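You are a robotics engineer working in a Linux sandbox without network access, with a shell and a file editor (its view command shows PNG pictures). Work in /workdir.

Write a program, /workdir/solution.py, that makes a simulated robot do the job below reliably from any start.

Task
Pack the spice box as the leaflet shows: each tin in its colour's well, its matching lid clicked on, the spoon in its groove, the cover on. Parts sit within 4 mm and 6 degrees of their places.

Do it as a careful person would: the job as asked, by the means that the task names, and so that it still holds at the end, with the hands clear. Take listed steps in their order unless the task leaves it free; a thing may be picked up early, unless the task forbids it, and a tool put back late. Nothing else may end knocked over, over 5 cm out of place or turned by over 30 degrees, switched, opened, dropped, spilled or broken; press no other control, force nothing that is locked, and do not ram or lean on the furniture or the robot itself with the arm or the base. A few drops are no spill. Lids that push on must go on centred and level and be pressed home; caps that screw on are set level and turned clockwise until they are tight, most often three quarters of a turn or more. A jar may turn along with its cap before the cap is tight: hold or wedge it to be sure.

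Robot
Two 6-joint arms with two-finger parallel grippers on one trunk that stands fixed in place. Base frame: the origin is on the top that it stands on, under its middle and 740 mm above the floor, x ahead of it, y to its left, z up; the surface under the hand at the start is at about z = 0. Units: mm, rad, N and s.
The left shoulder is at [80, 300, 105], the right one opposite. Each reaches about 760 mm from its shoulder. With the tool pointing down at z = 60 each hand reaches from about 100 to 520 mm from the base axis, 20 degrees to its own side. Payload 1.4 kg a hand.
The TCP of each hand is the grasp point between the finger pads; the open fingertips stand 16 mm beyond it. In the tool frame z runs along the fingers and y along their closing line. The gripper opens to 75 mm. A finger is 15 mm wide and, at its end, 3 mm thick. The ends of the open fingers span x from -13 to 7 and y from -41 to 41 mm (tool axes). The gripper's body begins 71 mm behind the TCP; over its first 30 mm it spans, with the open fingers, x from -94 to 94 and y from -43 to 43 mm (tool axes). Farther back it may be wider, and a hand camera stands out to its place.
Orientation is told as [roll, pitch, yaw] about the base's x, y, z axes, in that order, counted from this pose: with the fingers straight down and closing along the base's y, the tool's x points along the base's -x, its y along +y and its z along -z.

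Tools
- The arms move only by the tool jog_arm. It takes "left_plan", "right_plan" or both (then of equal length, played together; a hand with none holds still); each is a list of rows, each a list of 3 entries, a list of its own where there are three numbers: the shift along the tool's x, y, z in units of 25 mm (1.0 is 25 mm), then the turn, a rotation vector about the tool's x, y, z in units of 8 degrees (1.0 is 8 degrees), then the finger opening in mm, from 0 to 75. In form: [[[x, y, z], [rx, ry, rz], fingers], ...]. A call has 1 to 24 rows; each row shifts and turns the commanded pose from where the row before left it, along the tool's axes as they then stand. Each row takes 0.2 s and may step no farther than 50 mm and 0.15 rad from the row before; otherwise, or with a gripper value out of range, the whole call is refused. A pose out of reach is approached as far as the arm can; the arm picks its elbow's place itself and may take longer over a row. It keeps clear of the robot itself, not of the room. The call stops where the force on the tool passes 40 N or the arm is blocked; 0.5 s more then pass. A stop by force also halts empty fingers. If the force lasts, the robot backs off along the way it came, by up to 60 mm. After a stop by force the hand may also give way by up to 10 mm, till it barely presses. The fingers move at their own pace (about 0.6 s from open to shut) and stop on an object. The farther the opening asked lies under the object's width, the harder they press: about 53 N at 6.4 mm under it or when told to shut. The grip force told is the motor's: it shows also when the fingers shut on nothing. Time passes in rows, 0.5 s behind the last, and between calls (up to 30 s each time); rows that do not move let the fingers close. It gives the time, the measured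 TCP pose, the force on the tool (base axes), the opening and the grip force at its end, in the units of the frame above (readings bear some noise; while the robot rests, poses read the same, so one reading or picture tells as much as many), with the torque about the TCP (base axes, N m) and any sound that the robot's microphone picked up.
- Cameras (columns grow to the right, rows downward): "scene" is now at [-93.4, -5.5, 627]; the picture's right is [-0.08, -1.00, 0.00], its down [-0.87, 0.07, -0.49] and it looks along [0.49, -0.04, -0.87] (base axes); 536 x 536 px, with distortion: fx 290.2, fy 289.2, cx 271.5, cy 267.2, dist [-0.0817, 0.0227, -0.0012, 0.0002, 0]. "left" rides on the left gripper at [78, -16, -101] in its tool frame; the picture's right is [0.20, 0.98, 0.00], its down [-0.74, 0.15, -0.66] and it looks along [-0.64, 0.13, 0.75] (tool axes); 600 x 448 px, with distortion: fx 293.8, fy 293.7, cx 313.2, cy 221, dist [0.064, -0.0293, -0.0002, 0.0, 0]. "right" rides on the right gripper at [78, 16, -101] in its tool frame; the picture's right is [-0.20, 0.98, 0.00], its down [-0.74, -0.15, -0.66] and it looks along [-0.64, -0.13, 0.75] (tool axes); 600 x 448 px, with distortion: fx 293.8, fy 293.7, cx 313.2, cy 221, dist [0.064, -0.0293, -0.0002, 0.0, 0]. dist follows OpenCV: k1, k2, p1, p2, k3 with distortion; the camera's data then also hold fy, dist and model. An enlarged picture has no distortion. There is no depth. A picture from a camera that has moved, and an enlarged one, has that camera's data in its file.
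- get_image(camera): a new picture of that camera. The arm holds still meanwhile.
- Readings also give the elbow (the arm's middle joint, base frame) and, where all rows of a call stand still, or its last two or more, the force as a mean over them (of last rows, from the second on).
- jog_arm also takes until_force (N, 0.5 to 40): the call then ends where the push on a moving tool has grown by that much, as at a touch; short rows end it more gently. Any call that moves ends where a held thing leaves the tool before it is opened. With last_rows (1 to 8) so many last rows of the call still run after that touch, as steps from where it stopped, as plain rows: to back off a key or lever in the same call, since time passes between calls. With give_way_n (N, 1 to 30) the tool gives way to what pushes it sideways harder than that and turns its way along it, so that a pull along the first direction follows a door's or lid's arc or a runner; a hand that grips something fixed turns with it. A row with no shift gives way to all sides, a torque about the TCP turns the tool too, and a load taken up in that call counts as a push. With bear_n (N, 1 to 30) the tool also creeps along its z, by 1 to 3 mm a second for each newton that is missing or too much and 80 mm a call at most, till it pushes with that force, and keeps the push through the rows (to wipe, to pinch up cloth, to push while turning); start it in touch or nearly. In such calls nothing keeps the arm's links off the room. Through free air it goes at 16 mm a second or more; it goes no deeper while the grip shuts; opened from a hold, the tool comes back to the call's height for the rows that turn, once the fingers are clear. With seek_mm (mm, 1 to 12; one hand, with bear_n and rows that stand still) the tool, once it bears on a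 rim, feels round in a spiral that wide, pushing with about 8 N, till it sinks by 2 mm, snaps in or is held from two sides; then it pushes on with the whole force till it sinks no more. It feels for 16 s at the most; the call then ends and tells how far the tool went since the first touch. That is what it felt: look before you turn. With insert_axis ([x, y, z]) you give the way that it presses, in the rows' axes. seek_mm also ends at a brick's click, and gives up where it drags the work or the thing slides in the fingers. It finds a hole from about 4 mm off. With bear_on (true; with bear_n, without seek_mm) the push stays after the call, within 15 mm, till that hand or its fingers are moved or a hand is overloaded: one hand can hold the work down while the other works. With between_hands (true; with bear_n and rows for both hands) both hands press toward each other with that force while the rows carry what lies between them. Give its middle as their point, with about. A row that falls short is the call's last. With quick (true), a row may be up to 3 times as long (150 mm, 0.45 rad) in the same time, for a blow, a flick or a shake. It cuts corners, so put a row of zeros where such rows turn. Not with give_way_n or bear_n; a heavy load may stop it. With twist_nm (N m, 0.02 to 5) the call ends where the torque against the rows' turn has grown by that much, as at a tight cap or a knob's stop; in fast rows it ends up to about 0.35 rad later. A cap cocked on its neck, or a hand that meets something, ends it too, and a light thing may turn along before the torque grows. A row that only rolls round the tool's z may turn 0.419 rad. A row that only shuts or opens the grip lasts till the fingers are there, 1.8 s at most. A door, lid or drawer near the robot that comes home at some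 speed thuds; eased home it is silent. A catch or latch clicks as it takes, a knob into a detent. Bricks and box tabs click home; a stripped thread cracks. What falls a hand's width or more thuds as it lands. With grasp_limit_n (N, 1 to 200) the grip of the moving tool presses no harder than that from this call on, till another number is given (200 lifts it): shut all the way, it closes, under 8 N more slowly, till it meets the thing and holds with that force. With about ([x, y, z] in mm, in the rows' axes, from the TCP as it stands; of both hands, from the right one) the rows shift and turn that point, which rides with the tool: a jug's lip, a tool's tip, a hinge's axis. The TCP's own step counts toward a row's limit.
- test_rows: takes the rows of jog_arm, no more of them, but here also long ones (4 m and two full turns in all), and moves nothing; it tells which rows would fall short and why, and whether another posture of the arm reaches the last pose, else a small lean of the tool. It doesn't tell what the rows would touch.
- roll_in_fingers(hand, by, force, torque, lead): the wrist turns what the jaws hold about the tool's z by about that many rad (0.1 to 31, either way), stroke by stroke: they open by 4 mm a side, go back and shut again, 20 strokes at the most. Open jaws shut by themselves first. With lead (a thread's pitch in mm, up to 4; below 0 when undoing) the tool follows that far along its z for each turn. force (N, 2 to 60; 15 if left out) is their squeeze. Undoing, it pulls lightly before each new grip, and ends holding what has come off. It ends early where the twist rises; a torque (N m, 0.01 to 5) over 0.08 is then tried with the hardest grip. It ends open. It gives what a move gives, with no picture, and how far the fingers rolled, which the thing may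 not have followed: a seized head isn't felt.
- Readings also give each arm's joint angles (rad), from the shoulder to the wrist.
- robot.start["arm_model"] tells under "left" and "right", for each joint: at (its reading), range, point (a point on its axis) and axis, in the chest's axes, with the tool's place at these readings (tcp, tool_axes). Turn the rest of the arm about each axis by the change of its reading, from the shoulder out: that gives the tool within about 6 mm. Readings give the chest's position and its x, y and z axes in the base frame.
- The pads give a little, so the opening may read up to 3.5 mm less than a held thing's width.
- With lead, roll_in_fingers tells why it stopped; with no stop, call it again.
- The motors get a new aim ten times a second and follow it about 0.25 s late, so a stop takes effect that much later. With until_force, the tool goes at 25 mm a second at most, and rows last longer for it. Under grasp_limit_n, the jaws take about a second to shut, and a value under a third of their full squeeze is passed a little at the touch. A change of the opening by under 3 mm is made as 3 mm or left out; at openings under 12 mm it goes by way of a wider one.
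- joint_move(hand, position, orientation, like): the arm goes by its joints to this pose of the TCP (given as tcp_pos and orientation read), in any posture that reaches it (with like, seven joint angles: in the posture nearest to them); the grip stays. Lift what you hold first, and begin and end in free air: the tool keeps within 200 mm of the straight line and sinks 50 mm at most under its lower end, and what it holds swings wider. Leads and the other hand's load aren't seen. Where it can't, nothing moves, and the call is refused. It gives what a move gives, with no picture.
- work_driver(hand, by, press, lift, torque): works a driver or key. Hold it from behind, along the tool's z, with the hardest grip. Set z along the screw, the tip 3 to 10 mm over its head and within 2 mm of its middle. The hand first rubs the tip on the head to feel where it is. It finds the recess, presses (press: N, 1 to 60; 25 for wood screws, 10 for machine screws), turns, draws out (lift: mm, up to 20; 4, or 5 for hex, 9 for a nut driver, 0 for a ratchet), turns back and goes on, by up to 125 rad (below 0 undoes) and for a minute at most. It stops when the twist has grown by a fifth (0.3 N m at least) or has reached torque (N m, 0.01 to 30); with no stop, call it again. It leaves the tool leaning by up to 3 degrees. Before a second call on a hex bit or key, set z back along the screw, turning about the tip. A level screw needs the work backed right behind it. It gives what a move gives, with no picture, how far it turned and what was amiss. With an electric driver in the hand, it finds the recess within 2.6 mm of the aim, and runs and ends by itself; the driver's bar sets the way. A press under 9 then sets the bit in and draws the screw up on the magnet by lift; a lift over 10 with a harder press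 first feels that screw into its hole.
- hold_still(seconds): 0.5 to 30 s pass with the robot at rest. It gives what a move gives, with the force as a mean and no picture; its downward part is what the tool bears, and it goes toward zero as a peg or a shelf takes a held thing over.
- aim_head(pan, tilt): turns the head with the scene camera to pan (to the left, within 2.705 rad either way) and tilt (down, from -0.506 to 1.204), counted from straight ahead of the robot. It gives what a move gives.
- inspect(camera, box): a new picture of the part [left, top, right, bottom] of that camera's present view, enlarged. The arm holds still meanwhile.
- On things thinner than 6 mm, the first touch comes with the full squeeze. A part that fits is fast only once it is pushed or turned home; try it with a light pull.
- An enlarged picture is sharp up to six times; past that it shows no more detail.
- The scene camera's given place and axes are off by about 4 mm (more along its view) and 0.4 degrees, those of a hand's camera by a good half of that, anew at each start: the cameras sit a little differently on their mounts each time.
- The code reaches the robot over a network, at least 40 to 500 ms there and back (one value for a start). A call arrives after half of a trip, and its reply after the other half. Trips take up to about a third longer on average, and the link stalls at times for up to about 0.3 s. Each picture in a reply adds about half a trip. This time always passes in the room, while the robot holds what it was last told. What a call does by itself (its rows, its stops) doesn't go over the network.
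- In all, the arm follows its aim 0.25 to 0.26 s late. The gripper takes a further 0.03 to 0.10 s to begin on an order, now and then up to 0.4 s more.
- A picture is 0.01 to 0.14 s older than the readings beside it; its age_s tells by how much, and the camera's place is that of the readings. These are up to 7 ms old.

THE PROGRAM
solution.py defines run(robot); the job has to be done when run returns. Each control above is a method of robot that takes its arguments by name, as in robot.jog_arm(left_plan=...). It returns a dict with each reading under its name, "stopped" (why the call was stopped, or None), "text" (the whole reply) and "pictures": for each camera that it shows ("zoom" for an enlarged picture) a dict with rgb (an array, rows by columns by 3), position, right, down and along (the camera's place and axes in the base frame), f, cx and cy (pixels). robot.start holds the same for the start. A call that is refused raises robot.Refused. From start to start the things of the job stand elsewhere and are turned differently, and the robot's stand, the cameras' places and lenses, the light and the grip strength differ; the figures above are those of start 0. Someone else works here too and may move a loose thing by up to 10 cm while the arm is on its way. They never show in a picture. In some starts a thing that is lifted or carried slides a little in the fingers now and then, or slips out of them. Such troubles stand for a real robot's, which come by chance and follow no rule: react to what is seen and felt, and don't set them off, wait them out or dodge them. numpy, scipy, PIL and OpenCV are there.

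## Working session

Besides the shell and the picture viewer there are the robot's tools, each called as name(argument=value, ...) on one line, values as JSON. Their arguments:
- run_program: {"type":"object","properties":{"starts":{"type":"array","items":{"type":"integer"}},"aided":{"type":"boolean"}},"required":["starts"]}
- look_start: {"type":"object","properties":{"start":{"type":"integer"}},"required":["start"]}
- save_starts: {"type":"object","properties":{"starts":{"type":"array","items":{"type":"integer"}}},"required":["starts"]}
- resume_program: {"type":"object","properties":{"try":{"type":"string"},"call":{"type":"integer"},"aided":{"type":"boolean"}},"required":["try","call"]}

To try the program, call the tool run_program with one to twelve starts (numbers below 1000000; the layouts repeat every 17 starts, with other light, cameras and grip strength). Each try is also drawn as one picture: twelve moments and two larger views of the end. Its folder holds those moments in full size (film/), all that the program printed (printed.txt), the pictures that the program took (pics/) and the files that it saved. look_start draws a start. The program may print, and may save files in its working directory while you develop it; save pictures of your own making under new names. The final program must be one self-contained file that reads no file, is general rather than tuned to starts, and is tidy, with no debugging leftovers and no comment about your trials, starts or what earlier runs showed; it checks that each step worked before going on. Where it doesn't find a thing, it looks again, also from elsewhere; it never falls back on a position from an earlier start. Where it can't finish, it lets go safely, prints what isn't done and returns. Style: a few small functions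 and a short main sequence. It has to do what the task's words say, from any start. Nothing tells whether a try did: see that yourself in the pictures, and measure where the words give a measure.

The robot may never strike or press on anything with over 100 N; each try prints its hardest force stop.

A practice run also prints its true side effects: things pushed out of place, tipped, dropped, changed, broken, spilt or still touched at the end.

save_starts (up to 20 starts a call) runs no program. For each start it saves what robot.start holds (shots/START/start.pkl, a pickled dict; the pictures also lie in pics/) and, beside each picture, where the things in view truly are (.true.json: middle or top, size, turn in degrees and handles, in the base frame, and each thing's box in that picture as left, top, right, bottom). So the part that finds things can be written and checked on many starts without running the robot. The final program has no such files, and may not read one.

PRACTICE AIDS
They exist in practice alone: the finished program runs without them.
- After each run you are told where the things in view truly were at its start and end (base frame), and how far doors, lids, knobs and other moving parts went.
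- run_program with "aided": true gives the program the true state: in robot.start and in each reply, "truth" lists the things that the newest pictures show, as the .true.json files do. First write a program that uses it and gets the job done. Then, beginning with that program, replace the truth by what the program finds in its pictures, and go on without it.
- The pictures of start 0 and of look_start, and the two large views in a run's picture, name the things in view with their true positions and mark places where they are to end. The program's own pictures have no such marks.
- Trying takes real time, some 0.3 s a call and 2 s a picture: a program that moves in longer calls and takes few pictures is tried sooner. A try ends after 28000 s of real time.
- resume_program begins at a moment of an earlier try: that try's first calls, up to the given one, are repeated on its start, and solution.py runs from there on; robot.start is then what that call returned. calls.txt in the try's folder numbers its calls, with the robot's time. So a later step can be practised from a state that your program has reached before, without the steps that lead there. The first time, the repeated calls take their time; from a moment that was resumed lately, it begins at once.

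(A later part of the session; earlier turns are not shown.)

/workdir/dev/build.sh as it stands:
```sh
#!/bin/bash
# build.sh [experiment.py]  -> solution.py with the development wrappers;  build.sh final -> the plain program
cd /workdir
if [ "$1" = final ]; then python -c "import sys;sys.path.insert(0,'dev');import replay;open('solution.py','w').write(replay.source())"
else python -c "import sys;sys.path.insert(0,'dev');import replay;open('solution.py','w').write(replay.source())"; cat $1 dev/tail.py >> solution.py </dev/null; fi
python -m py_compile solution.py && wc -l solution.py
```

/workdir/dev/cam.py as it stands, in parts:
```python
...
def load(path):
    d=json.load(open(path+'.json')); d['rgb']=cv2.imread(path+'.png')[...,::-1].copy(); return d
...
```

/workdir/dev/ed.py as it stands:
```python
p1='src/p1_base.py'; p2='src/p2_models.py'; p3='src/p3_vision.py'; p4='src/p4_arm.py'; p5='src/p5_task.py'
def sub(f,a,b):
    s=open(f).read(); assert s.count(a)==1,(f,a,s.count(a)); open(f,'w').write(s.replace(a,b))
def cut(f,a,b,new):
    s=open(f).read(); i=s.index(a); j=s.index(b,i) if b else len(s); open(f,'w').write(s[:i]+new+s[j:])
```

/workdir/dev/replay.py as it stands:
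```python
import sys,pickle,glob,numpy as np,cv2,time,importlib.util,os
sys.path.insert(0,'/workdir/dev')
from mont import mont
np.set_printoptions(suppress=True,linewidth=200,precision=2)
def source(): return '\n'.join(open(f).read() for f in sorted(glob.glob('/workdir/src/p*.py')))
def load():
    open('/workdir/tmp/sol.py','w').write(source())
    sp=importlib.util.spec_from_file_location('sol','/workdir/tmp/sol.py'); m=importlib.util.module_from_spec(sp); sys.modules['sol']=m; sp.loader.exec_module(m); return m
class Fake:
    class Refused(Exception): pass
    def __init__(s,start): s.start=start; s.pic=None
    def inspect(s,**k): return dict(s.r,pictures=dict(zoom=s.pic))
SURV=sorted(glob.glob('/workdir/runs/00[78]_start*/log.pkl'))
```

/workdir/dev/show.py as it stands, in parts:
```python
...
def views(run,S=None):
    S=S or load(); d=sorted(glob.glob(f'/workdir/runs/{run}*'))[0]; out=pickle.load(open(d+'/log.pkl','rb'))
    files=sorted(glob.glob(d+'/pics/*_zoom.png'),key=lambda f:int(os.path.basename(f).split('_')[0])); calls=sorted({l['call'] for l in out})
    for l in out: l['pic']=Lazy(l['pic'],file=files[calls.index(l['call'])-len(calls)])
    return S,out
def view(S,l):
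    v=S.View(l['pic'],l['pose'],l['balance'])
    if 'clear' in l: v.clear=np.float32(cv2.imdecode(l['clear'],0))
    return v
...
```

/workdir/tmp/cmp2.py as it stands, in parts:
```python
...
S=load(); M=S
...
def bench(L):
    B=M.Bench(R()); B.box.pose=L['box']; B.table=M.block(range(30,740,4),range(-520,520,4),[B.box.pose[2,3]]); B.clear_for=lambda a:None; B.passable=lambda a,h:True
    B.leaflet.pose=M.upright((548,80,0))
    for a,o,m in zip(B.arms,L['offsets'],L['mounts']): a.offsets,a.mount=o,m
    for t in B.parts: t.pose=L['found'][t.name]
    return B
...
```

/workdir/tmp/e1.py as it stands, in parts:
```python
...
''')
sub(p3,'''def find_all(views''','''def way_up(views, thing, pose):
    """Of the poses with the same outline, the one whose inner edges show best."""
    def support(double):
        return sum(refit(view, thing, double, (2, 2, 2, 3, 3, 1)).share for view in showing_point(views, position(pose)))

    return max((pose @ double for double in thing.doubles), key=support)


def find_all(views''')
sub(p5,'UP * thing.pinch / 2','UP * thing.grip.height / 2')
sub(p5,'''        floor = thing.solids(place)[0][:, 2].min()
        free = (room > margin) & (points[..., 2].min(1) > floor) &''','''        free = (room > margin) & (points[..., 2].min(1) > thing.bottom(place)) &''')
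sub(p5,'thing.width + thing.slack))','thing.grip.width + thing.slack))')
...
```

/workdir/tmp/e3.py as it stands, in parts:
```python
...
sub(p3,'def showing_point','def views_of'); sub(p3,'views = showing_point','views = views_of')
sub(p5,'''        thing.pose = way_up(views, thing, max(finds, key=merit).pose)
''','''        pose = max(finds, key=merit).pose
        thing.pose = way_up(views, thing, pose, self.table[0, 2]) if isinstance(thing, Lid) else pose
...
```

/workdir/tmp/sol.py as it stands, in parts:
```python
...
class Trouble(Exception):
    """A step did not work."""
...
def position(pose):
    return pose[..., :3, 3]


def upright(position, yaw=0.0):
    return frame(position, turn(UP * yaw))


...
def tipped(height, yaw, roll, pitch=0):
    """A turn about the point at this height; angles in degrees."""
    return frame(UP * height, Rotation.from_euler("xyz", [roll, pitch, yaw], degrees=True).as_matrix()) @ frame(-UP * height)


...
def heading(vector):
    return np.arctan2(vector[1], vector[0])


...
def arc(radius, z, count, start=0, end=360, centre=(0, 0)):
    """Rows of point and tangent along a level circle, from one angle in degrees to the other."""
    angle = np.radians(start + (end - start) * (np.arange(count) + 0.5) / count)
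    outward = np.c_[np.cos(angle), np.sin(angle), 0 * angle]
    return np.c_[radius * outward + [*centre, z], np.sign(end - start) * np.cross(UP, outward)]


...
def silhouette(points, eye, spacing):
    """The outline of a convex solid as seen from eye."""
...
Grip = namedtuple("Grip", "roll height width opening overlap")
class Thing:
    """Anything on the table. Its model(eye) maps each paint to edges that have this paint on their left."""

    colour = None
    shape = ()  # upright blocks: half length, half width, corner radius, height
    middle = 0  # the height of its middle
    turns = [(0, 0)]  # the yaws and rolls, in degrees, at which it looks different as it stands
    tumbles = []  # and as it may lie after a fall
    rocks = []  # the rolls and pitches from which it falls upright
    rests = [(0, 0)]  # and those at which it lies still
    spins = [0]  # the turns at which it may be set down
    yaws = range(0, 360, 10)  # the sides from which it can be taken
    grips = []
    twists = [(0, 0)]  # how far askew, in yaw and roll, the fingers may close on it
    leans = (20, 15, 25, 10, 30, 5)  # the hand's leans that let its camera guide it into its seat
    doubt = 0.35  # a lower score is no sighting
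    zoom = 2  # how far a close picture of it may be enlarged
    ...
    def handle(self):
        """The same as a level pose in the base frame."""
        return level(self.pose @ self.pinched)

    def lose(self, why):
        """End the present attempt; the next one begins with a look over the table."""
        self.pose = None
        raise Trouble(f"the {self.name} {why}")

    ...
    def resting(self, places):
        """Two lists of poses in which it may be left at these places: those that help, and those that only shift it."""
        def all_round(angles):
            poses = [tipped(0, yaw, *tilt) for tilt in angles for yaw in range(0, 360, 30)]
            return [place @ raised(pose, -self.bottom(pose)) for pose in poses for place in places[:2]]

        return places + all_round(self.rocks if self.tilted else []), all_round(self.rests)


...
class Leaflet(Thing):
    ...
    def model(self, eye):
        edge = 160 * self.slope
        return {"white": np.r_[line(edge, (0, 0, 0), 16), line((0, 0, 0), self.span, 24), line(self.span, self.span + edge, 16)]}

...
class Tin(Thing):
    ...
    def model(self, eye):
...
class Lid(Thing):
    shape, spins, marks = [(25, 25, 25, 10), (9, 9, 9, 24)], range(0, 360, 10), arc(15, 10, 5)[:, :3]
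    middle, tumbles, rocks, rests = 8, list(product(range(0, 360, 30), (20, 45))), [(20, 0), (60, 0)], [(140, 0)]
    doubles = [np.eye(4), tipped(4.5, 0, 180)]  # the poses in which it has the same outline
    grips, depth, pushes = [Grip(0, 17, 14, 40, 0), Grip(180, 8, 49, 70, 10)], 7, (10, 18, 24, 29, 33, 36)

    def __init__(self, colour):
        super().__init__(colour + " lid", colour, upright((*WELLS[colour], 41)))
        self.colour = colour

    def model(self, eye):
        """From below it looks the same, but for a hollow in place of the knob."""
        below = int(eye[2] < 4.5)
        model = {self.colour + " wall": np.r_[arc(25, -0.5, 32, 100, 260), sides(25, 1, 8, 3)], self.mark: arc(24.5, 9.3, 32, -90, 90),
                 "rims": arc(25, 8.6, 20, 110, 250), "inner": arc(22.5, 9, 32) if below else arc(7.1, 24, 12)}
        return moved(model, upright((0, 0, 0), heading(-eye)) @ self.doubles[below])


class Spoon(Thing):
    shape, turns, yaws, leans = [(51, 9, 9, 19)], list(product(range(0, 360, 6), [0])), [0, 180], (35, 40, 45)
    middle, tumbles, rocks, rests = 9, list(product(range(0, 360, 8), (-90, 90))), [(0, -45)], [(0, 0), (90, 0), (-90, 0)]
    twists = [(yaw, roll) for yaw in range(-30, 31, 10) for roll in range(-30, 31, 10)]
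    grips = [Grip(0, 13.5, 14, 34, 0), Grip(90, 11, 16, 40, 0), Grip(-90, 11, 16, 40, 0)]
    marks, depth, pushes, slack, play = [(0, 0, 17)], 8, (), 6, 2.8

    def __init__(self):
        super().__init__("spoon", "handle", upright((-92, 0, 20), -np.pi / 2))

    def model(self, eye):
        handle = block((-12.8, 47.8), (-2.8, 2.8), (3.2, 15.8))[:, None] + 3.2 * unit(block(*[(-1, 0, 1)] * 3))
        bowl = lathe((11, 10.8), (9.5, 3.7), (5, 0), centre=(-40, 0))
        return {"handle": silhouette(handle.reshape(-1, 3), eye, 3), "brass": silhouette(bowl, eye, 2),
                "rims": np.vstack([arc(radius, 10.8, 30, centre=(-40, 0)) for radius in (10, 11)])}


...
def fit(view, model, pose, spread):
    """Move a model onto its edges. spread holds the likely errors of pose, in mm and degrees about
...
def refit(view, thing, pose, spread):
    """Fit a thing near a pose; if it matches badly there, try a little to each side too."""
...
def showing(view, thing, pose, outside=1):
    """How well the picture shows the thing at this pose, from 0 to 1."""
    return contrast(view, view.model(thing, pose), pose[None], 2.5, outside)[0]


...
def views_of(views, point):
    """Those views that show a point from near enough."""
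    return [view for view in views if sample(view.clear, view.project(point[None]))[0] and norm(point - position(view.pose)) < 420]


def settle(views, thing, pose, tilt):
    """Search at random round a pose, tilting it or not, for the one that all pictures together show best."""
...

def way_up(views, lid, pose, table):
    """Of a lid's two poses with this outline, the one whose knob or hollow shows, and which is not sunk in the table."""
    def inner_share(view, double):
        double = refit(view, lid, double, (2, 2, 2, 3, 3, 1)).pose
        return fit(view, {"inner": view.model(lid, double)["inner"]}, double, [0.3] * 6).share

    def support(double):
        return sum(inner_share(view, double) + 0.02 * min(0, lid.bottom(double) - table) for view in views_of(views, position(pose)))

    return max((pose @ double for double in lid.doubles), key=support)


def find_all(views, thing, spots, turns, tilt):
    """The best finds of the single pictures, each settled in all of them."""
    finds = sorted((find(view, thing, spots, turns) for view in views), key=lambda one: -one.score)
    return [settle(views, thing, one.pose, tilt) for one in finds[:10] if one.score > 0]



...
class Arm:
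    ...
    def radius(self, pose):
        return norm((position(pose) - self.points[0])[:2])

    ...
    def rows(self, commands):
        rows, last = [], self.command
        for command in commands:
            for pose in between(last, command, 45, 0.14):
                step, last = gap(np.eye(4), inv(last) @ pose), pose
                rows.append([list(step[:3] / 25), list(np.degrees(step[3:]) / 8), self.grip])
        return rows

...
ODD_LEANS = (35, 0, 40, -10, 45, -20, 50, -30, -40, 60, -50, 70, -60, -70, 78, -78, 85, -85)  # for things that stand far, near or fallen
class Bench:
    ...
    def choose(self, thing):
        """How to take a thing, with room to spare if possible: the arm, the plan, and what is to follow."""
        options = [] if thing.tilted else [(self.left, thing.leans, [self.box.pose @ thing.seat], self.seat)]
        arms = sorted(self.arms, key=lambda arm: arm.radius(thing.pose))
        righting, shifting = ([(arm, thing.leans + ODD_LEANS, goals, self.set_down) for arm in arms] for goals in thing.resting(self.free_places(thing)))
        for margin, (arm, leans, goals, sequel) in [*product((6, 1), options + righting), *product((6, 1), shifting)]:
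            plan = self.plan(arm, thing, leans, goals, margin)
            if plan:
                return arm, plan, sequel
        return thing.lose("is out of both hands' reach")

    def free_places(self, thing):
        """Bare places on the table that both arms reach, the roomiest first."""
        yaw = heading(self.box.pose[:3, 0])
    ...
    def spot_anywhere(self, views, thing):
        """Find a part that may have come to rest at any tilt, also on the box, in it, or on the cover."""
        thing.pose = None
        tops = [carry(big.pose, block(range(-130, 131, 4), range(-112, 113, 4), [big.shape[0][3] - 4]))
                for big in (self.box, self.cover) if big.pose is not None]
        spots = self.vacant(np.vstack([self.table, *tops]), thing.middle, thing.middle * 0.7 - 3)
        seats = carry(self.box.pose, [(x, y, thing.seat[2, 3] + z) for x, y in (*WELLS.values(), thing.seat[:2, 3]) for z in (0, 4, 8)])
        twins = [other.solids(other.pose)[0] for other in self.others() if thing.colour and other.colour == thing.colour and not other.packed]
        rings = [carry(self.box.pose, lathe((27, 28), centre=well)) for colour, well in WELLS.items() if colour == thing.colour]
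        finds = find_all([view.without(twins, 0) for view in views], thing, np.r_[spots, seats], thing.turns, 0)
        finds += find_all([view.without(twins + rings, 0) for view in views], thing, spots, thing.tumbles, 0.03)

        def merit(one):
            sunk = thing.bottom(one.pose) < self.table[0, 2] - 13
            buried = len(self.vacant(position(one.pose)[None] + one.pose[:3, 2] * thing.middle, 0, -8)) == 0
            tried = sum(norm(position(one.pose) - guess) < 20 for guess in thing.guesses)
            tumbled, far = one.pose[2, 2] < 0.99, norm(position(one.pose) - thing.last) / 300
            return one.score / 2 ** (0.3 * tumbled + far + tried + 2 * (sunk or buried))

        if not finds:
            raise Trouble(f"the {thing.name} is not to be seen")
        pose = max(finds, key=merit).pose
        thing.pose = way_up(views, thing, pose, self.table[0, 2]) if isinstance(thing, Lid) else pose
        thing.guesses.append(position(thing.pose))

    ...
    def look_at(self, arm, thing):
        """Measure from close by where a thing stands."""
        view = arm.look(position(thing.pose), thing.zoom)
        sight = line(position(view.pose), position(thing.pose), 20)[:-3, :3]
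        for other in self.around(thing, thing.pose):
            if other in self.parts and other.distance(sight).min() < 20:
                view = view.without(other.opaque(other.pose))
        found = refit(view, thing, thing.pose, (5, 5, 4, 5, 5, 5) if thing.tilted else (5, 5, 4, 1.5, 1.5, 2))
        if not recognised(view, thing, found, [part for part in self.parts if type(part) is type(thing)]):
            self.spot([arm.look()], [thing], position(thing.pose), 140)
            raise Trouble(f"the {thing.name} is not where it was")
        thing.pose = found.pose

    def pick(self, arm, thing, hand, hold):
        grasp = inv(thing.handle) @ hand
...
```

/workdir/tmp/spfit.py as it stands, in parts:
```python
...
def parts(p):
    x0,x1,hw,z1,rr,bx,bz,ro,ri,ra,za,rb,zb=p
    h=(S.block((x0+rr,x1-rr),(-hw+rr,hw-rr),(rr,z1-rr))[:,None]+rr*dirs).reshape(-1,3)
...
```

View /workdir/tmp/a.png

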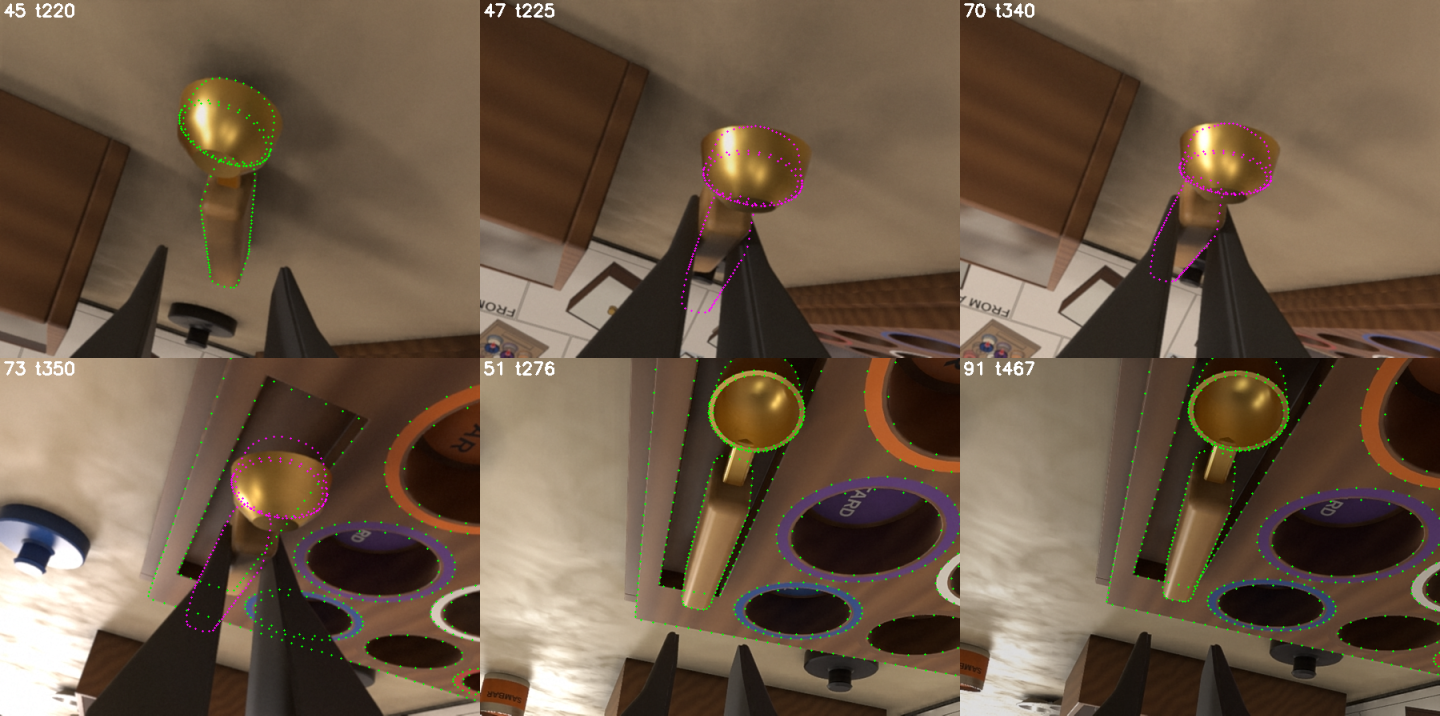

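```bash
cd /workdir && cp -r src src_v6c && cat > tmp/e5.py <<'E'
import sys; sys.path.insert(0,'dev')
from ed import *
sub(p2,'''        return {"handle": silhouette(handle.reshape(-1, 3), eye, 3), "brass": silhouette(bowl, eye, 2),
                "rims": np.vstack([arc(radius, 10.8, 30, centre=(-40, 0)) for radius in (10, 11)])}
''','''        rims = [(10, 10.8), (11, 10.8)] if eye[2] > 0 else [(5, 0)]
        return {"handle": silhouette(handle.reshape(-1, 3), eye, 3), "brass": silhouette(bowl, eye, 2),
                "inner": np.vstack([arc(*rim, 30, centre=(-40, 0)) for rim in rims])}
''')
sub(p2,'''    twists = [(yaw, roll) for yaw in range(-30, 31, 10)''','''    doubles = [tipped(9.5, 0, roll) for roll in (0, 90, 180, 270)]
    twists = [(yaw, roll) for yaw in range(-30, 31, 10)''')
E
python tmp/e5.py; cat > tmp/tw2.py <<'E'
import sys; sys.path.insert(0,'/workdir/tmp')
from cmp2 import *
cv2.setNumThreads(1); inv=np.linalg.inv
def sup(v,t,d):
    F=S.refit(v,t,d,(2,2,2,3,3,1)); m=v.model(t,F.pose)
    return F.share,S.fit(v,{'inner':m['inner']},F.pose,[.3]*6).share,S.fit(v,{k:m[k] for k in('handle','brass')},F.pose,[.3]*6).share
for a in sys.argv[1:]:
    run,first,p=a.split(':'); _,L=views(run,S); B=bench(L[0]); t=B.parts[-2]; t.last=np.array([*eval(p),0])
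    B.table=B.table[np.linalg.norm(B.table-t.last,axis=1)<40]
    vs=[view(S,L[i]) for i in range(int(first),int(first)+19)]
    fs=S.find_all(vs,t,B.table,t.turns,0)+[f._replace(score=f.score*.81) for f in S.find_all(vs,t,B.table,t.tumbles,.03)]; P=max(fs,key=lambda f:f.score).pose
    vs=S.views_of(vs,P[:3,3]); r=np.array([[sup(v,t,P@d) for v in vs] for d in t.doubles]).mean(1)
    print(a[:16],'up',np.array([(P@d)[2,2] for d in t.doubles]).round(1),len(vs),'all',r[:,0],'inner',r[:,1],'outl',r[:,2],'settle',np.array([S.settle(vs,t,P@d,0).score for d in t.doubles]),flush=True)
E
timeout 550 python tmp/tw2.py 029_start101:25:250,-133 029_start101:83:252,-140 029_start100:25:244,-92 029_start110:25:224,-72 029_start105:150:192,-68 028_start109:112:334,-50 >tmp/o1.txt 2>&1 & timeout 550 python tmp/tw2.py 029_start100:56:229,-64 029_start100:80:241,-62 028_start101:213:246,-90 029_start105:25:192,-66 029_start105:49:223,-43; wait; cat tmp/o1.txt
```

```text
029_start100:56: up [ 0.2  1.  -0.2 -1. ] 5 all [0.98 0.81 0.87 0.8 ] inner [0.38 0.26 0.17 0.27] outl [0.96 0.82 0.92 0.8 ] settle [0.44 0.26 0.36 0.28]
029_start100:80: up [-0.2  1.   0.2 -1. ] 5 all [0.93 0.77 0.85 0.77] inner [0.56 0.42 0.35 0.27] outl [0.93 0.78 0.85 0.79] settle [0.4  0.22 0.28 0.23]
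028_start101:213 up [ 0.1  1.  -0.1 -1. ] 4 all [0.76 0.69 0.86 0.72] inner [0.3  0.23 0.47 0.35] outl [0.77 0.73 0.87 0.73] settle [0.32 0.25 0.25 0.23]
029_start105:25: up [-0.1 -1.   0.1  1. ] 3 all [0.95 0.76 0.83 0.74] inner [0.91 0.79 0.87 0.77] outl [0.97 0.75 0.82 0.78] settle [0.51 0.33 0.42 0.34]
029_start105:49: up [ 0. -1. -0.  1.] 3 all [0.95 0.74 0.84 0.85] inner [0.58 0.63 0.8  0.84] outl [0.97 0.78 0.87 0.87] settle [0.51 0.41 0.47 0.39]
029_start101:25: up [ 1. -0. -1.  0.] 3 all [0.96 0.72 0.97 0.71] inner [0.59 0.47 0.59 0.53] outl [1.   0.74 1.   0.71] settle [0.39 0.31 0.36 0.28]
029_start101:83: up [ 1. -0. -1.  0.] 3 all [0.95 0.7  0.97 0.68] inner [0.55 0.47 0.59 0.53] outl [0.99 0.72 0.98 0.67] settle [0.37 0.3  0.36 0.26]
029_start100:25: up [ 1.  0. -1. -0.] 5 all [0.93 0.76 0.92 0.79] inner [0.34 0.29 0.31 0.32] outl [0.95 0.74 0.95 0.8 ] settle [0.36 0.25 0.37 0.24]
029_start110:25: up [ 1.  0. -1. -0.] 5 all [0.98 0.85 0.93 0.85] inner [0.4  0.33 0.32 0.35] outl [0.99 0.89 0.94 0.85] settle [0.38 0.26 0.4  0.29]
029_start105:150 up [ 1. -0. -1.  0.] 3 all [0.9  0.67 0.8  0.7 ] inner [0.93 0.66 0.86 0.74] outl [0.9  0.66 0.77 0.67] settle [0.45 0.31 0.43 0.32]
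028_start109:112 up [ 1.  0. -1. -0.] 6 all [0.83 0.76 0.78 0.76] inner [0.64 0.68 0.68 0.64] outl [0.87 0.76 0.78 0.75] settle [0.42 0.34 0.41 0.34]
```

```bash
cd /workdir && cat > tmp/tw3.py <<'E'
import sys; sys.path.insert(0,'/workdir/dev')
from show import *
cv2.setNumThreads(1)
S=load(); inv=np.linalg.inv; rows=[]
for d in sorted(glob.glob('/workdir/runs/'+sys.argv[1])):
    _,L=views(d.split('/')[-1],S)
    for i,l in enumerate(L):
        for f in l['fits']:
            if f['who']=='look_at' and sys.argv[2] in f['name'] and f['share']>=.4:
                v=view(S,l); v.clear=np.float32(cv2.imdecode(f['clear'],0)); t=S.Spoon() if f['name']=='spoon' else S.Lid(f['name'].split()[0])
                if f['share']+2*S.showing(v,t,f['pose'])<.8: continue
                Fs=[S.refit(v,t,f['pose']@k,(5,5,4,5,5,5)) for k in t.doubles]; sh=np.array([F.share for F in Fs])
                inn=np.array([S.fit(v,{'inner':v.model(t,F.pose)['inner']},F.pose,[.3]*6).share for F in Fs])
                rows.append((round(sh[0]-sh[1:].max(),2),d[-12:],i,f['name'],round(f['pose'][2,2],1),sh,inn))
rows.sort(key=lambda r:r[0]); print(len(rows))
for r in rows[:22]: print(*r)
E
python tmp/tw3.py '02[6789]*' lid > tmp/o1.txt & python tmp/tw3.py '02[6789]*' spoon; wait; cat tmp/o1.txt
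```

```text
168
-0.41 029_start101 68 spoon 1.0 [0.51 0.5  0.92 0.45] [0.22 0.77 0.9  0.52]
-0.41 029_start101 102 spoon 1.0 [0.52 0.52 0.93 0.43] [0.27 0.27 0.87 0.15]
-0.39 029_start101 104 spoon 1.0 [0.48 0.45 0.88 0.39] [0.33 0.3  1.   0.32]
-0.37 029_start101 45 spoon 1.0 [0.52 0.44 0.89 0.5 ] [0.28 0.6  0.8  0.57]
-0.36 028_start101 254 spoon 1.0 [0.45 0.66 0.56 0.81] [0.28 0.7  0.57 0.95]
-0.36 029_start100 75 spoon -0.5 [0.46 0.51 0.82 0.49] [0.   0.47 0.53 0.35]
-0.35 029_start100 76 spoon -0.4 [0.46 0.43 0.8  0.48] [0.   0.2  0.53 0.37]
-0.35 029_start101 46 spoon 1.0 [0.55 0.46 0.89 0.48] [0.27 0.8  1.   0.33]
-0.35 029_start101 69 spoon 1.0 [0.51 0.47 0.86 0.45] [0.3  0.02 0.93 0.75]
-0.34 029_start101 103 spoon 1.0 [0.59 0.48 0.94 0.42] [0.32 0.4  0.9  0.1 ]
-0.29 029_start101 44 spoon 1.0 [0.57 0.47 0.86 0.46] [0.32 0.4  0.83 0.48]
-0.26 029_start101 67 spoon 1.0 [0.58 0.55 0.84 0.47] [0.33 0.38 0.87 0.5 ]
-0.24 028_start101 232 spoon -0.1 [0.55 0.38 0.79 0.48] [0.42 0.32 0.5  0.87]
-0.19 028_start101 234 spoon -0.2 [0.52 0.39 0.71 0.44] [0.42 0.35 1.   0.67]
-0.17 029_start100 77 spoon -0.4 [0.43 0.29 0.61 0.27] [0.   0.5  0.61 0.25]
-0.16 028_start101 233 spoon -0.3 [0.61 0.41 0.76 0.44] [0.6  0.33 0.83 0.5 ]
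-0.04 026_start102 263 spoon 0.0 [0.6  0.52 0.64 0.38] [0.9 0.6 1.  0.2]
0.0 026_start102 261 spoon -0.2 [0.6  0.51 0.59 0.43] [0.73 0.5  0.97 0.15]
0.03 028_start101 318 spoon 1.0 [0.55 0.45 0.52 0.39] [0.55 0.47 0.5  0.48]
0.04 028_start101 320 spoon 1.0 [0.58 0.52 0.53 0.43] [0.65 0.53 0.8  0.47]
0.04 028_start109 156 spoon 1.0 [0.56 0.51 0.52 0.4 ] [0.35 0.75 0.3  0.33]
0.05 029_start105 44 spoon -0.2 [0.8  0.42 0.75 0.47] [0.97 0.23 0.87 0.28]
119
-0.1 028_start107 74 red lid -1.0 [0.83 0.93] [0.5  0.42]
-0.08 028_start109 52 yellow lid -0.8 [0.82 0.9 ] [0.72 0.33]
-0.07 028_start109 53 yellow lid -0.8 [0.83 0.9 ] [0.78 0.25]
-0.05 027_start101 149 yellow lid 0.9 [0.61 0.66] [0.33 0.93]
-0.05 028_start107 75 red lid -1.0 [0.64 0.69] [0.47 0.25]
-0.04 028_start101 99 red lid 1.0 [0.73 0.77] [0.42 0.63]
-0.04 028_start101 119 red lid 1.0 [0.68 0.71] [0.5  0.56]
-0.04 028_start109 54 yellow lid -0.8 [0.84 0.88] [0.62 0.17]
-0.03 027_start101 81 yellow lid 1.0 [0.86 0.89] [0.33 0.97]
-0.03 027_start105 145 yellow lid 0.8 [0.69 0.73] [0.5  0.56]
-0.01 027_start107 105 yellow lid 1.0 [0.61 0.61] [0.17 0.56]
-0.0 027_start101 104 yellow lid 1.0 [0.84 0.84] [0.58 0.97]
-0.0 027_start101 148 yellow lid 0.9 [0.63 0.63] [0.33 0.35]
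-0.0 027_start107 171 yellow lid 0.9 [0.68 0.68] [0.67 0.81]
0.01 027_start101 83 yellow lid 1.0 [0.87 0.86] [0.33 0.86]
0.01 027_start101 105 yellow lid 1.0 [0.79 0.78] [0.17 0.54]
0.01 027_start107 173 yellow lid 1.0 [0.8  0.79] [0.75 0.6 ]
0.01 028_start101 98 red lid 1.0 [0.76 0.75] [0.58 0.66]
0.01 028_start107 53 red lid 1.0 [0.69 0.68] [0.75 0.75]
0.01 028_start107 76 red lid -1.0 [0.63 0.62] [0.54 0.33]
0.02 027_start101 82 yellow lid 1.0 [0.91 0.89] [0.58 0.75]
0.02 027_start101 103 yellow lid 1.0 [0.89 0.88] [0.5  0.94]
```

```bash
cd /workdir && cat > tmp/e6.py <<'E'
import sys; sys.path.insert(0,'dev')
from ed import *
cut(p3,'def way_up(','def find_all(','''def way_up(views, thing, pose):
    """The pose itself or, if the inner edges clearly speak for it, one of its doubles."""
    def support(view, guess):
        found = refit(view, thing, guess, (3, 3, 3, 4, 4, 3))
        return found.share * (1 + fit(view, {"inner": view.model(thing, found.pose)["inner"]}, found.pose, [0.3] * 6).share)

    doubles = [pose @ double for double in thing.doubles]
    leads = [sum(support(view, double) - support(view, pose) - 0.17 for view in views_of(views, position(pose))) for double in doubles]
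    return doubles[np.argmax(leads)] if max(leads, default=0) > 0 else pose


''')
sub(p2,'''    rocks = []  #''','''    doubles = []  # the other poses in which it has much the same outline
    rocks = []  #''')
sub(p2,'''    doubles = [np.eye(4), tipped(4.5, 0, 180)]  # the poses in which it has the same outline
''','''    doubles = [tipped(4.5, 0, 180)]
''')
sub(p2,'below = int(eye[2] < 4.5)','below = eye[2] < 4.5')
sub(p2,'upright((0, 0, 0), heading(-eye)) @ self.doubles[below]','tipped(4.5, np.degrees(heading(-eye)), 180 * below)')
sub(p2,'for roll in (0, 90, 180, 270)]','for roll in (90, 180, 270)]')
sub(p2,'''    middle, tumbles, rocks, rests = 9, list(product(range(0, 360, 8), (-90, 90))), [(0, -45)], [(0, 0), (90, 0), (-90, 0)]
''','''    middle, tumbles = 9, list(product(range(0, 360, 8), (-90, 90)))
    rocks, rests = [(0, -45)], [(0, 0), (90, 0), (-90, 0), (90, -45), (-90, -45), (180, 0)]
''')
sub(p2,'''Grip(-90, 11, 16, 40, 0)]''','''Grip(-90, 11, 16, 40, 0), Grip(180, 12, 14, 34, 0)]''')
sub(p5,'''        pose = max(finds, key=merit).pose
        thing.pose = way_up(views, thing, pose, self.table[0, 2]) if isinstance(thing, Lid) else pose
''','''        thing.pose = way_up(views, thing, max(finds, key=merit).pose)
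''')
sub(p5,'''        thing.pose = found.pose

    def pick''','''        thing.pose = way_up([view], thing, found.pose) if thing.guesses else found.pose
        if thing.pose is not found.pose:
            raise Trouble(f"the {thing.name} lies another way up")

    def pick''')
E
python tmp/e6.py; sed -i "/s+=' doubles '/d" tmp/tb3.py;  timeout 550 python tmp/tb3.py 027_start105:yellow-lid:61 026_start100:yellow-lid:61 026_start102:yellow-lid:62 027_start107:yellow-lid:63 027_start101:yellow-lid:62 >tmp/o1.txt 2>&1 & timeout 550 python tmp/dry2.py spoon 180 6; wait; cat tmp/o1.txt
```

```text
[319. 278.] ax [ 0.4 -0.3 -0.8] x [0.6 0.8] | l [ 72  29 -37]>[ 2 35  0] t180 45s | r [22 35  0]>[32 35  0] t180 65s | r [32 35  0]>[32 35  0] t180 59s | r [32 35  0]>[32 35  0] t180 61s | r [32 35  0]>[32 35  0] t180 66s
[194.  31.] ax [ 0.2 -0.1 -1. ] x [0.3 1. ] | l [-114   34   12]>[-148   35    0] t180 57s | r [32 35  0]>[32 35  0] t180 56s | r [32 35  0]>[32 35  0] t180 44s | r [32 35  0]>[32 35  0] t180 31s | r [32 35  0]>[32 35  0] t180 60s
027_start105:yellow-lid:61 mid [332. 287.  18.] axis [ 0.3 -0.7 -0.6] 16s left [-68. -19.  -5.] room 15 -> [-93.  50.  13.] tilt 60 12s
026_start100:yellow-lid:61 mid [400. -19.  23.] axis [-0.  -0.7  0.7] 13s right [-67.  -2.  25.] room 12 -> [65. 40.  0.] tilt 0 1s
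026_start102:yellow-lid:62 mid [261. 169.  22.] axis [-0.7  0.1  0.7] 10s left [-83.  39.  48.] room 10 -> [-67.  20.   0.] tilt 0 0s
027_start107:yellow-lid:63 mid [326. 281.  16.] axis [ 0.7 -0.  -0.7] 11s left [-22.  47.  14.] room 6 -> [-73.  44.  -9.] tilt 140 19s
027_start101:yellow-lid:62 mid [426. -48.  14.] axis [ 0.  0. -1.] 19s right [115.  21.  -1.] room 15 -> [ 60. -15. -19.] tilt 140 99s
```

```bash
cd /workdir && cat > tmp/e7.py <<'E'
import sys; sys.path.insert(0,'dev')
from ed import *
sub(p2,'"""Two lists of poses in which it may be left at these places: those that help, and those that only shift it."""','"""Lists of poses in which it may be left at these places, the most helpful first."""')
sub(p2,'return places + all_round(self.rocks if self.tilted else []), all_round(self.rests)','return [places + all_round(self.rocks if self.tilted else [])] + [all_round([rest]) for rest in self.rests]')
cut(p5,'''        options = [] if thing.tilted else''','''        return thing.lose("is out''','''        arms = sorted(self.arms, key=lambda arm: arm.radius(thing.pose))
        ranks = [[(arm, thing.leans + ODD_LEANS, goals, self.set_down) for arm in arms] for goals in thing.resting(self.free_places(thing))]
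        if not thing.tilted:
            ranks[0].insert(0, (self.left, thing.leans, [self.box.pose @ thing.seat], self.seat))
        for options, margin in product(ranks, (6, 1)):
            for arm, leans, goals, sequel in options:
                plan = self.plan(arm, thing, leans, goals, margin)
                if plan:
                    return arm, plan, sequel
''')
E
python tmp/e7.py; dev/build.sh; timeout 550 python tmp/cmp2.py '024_start1[12][0147]' > tmp/o1.txt & timeout 550 python tmp/dry2.py spoon 180,180 3; wait; cat tmp/o1.txt; cp -r src src_v7
```

```text
1396 solution.py
[319. 278.] ax [ 0. -0. -1.] x [0.6 0.8] | l [ 52 -30   0]>[-37  38 -63] t90 192s | r [2 5 0]>[ 72  33 -57] t45 9s | r [112  35   0]>[ 2 35  0] t0 1s seat
[194.  31.] ax [ 0. -0. -1.] x [0.3 1. ] | l [ 40 -31 -22]>[-48  33 -57] t90 184s | r [2 5 0]>[ 72  33 -57] t45 10s | r [112  35   0]>[ 2 35  0] t0 1s seat
114 26 20s white tin rR0 room 7 lean 19
117 26 25s 
120 27 21s black tin rR0 room 6 lean 15; brown lid rR0 room 6 lean 24
121 26 19s 
```

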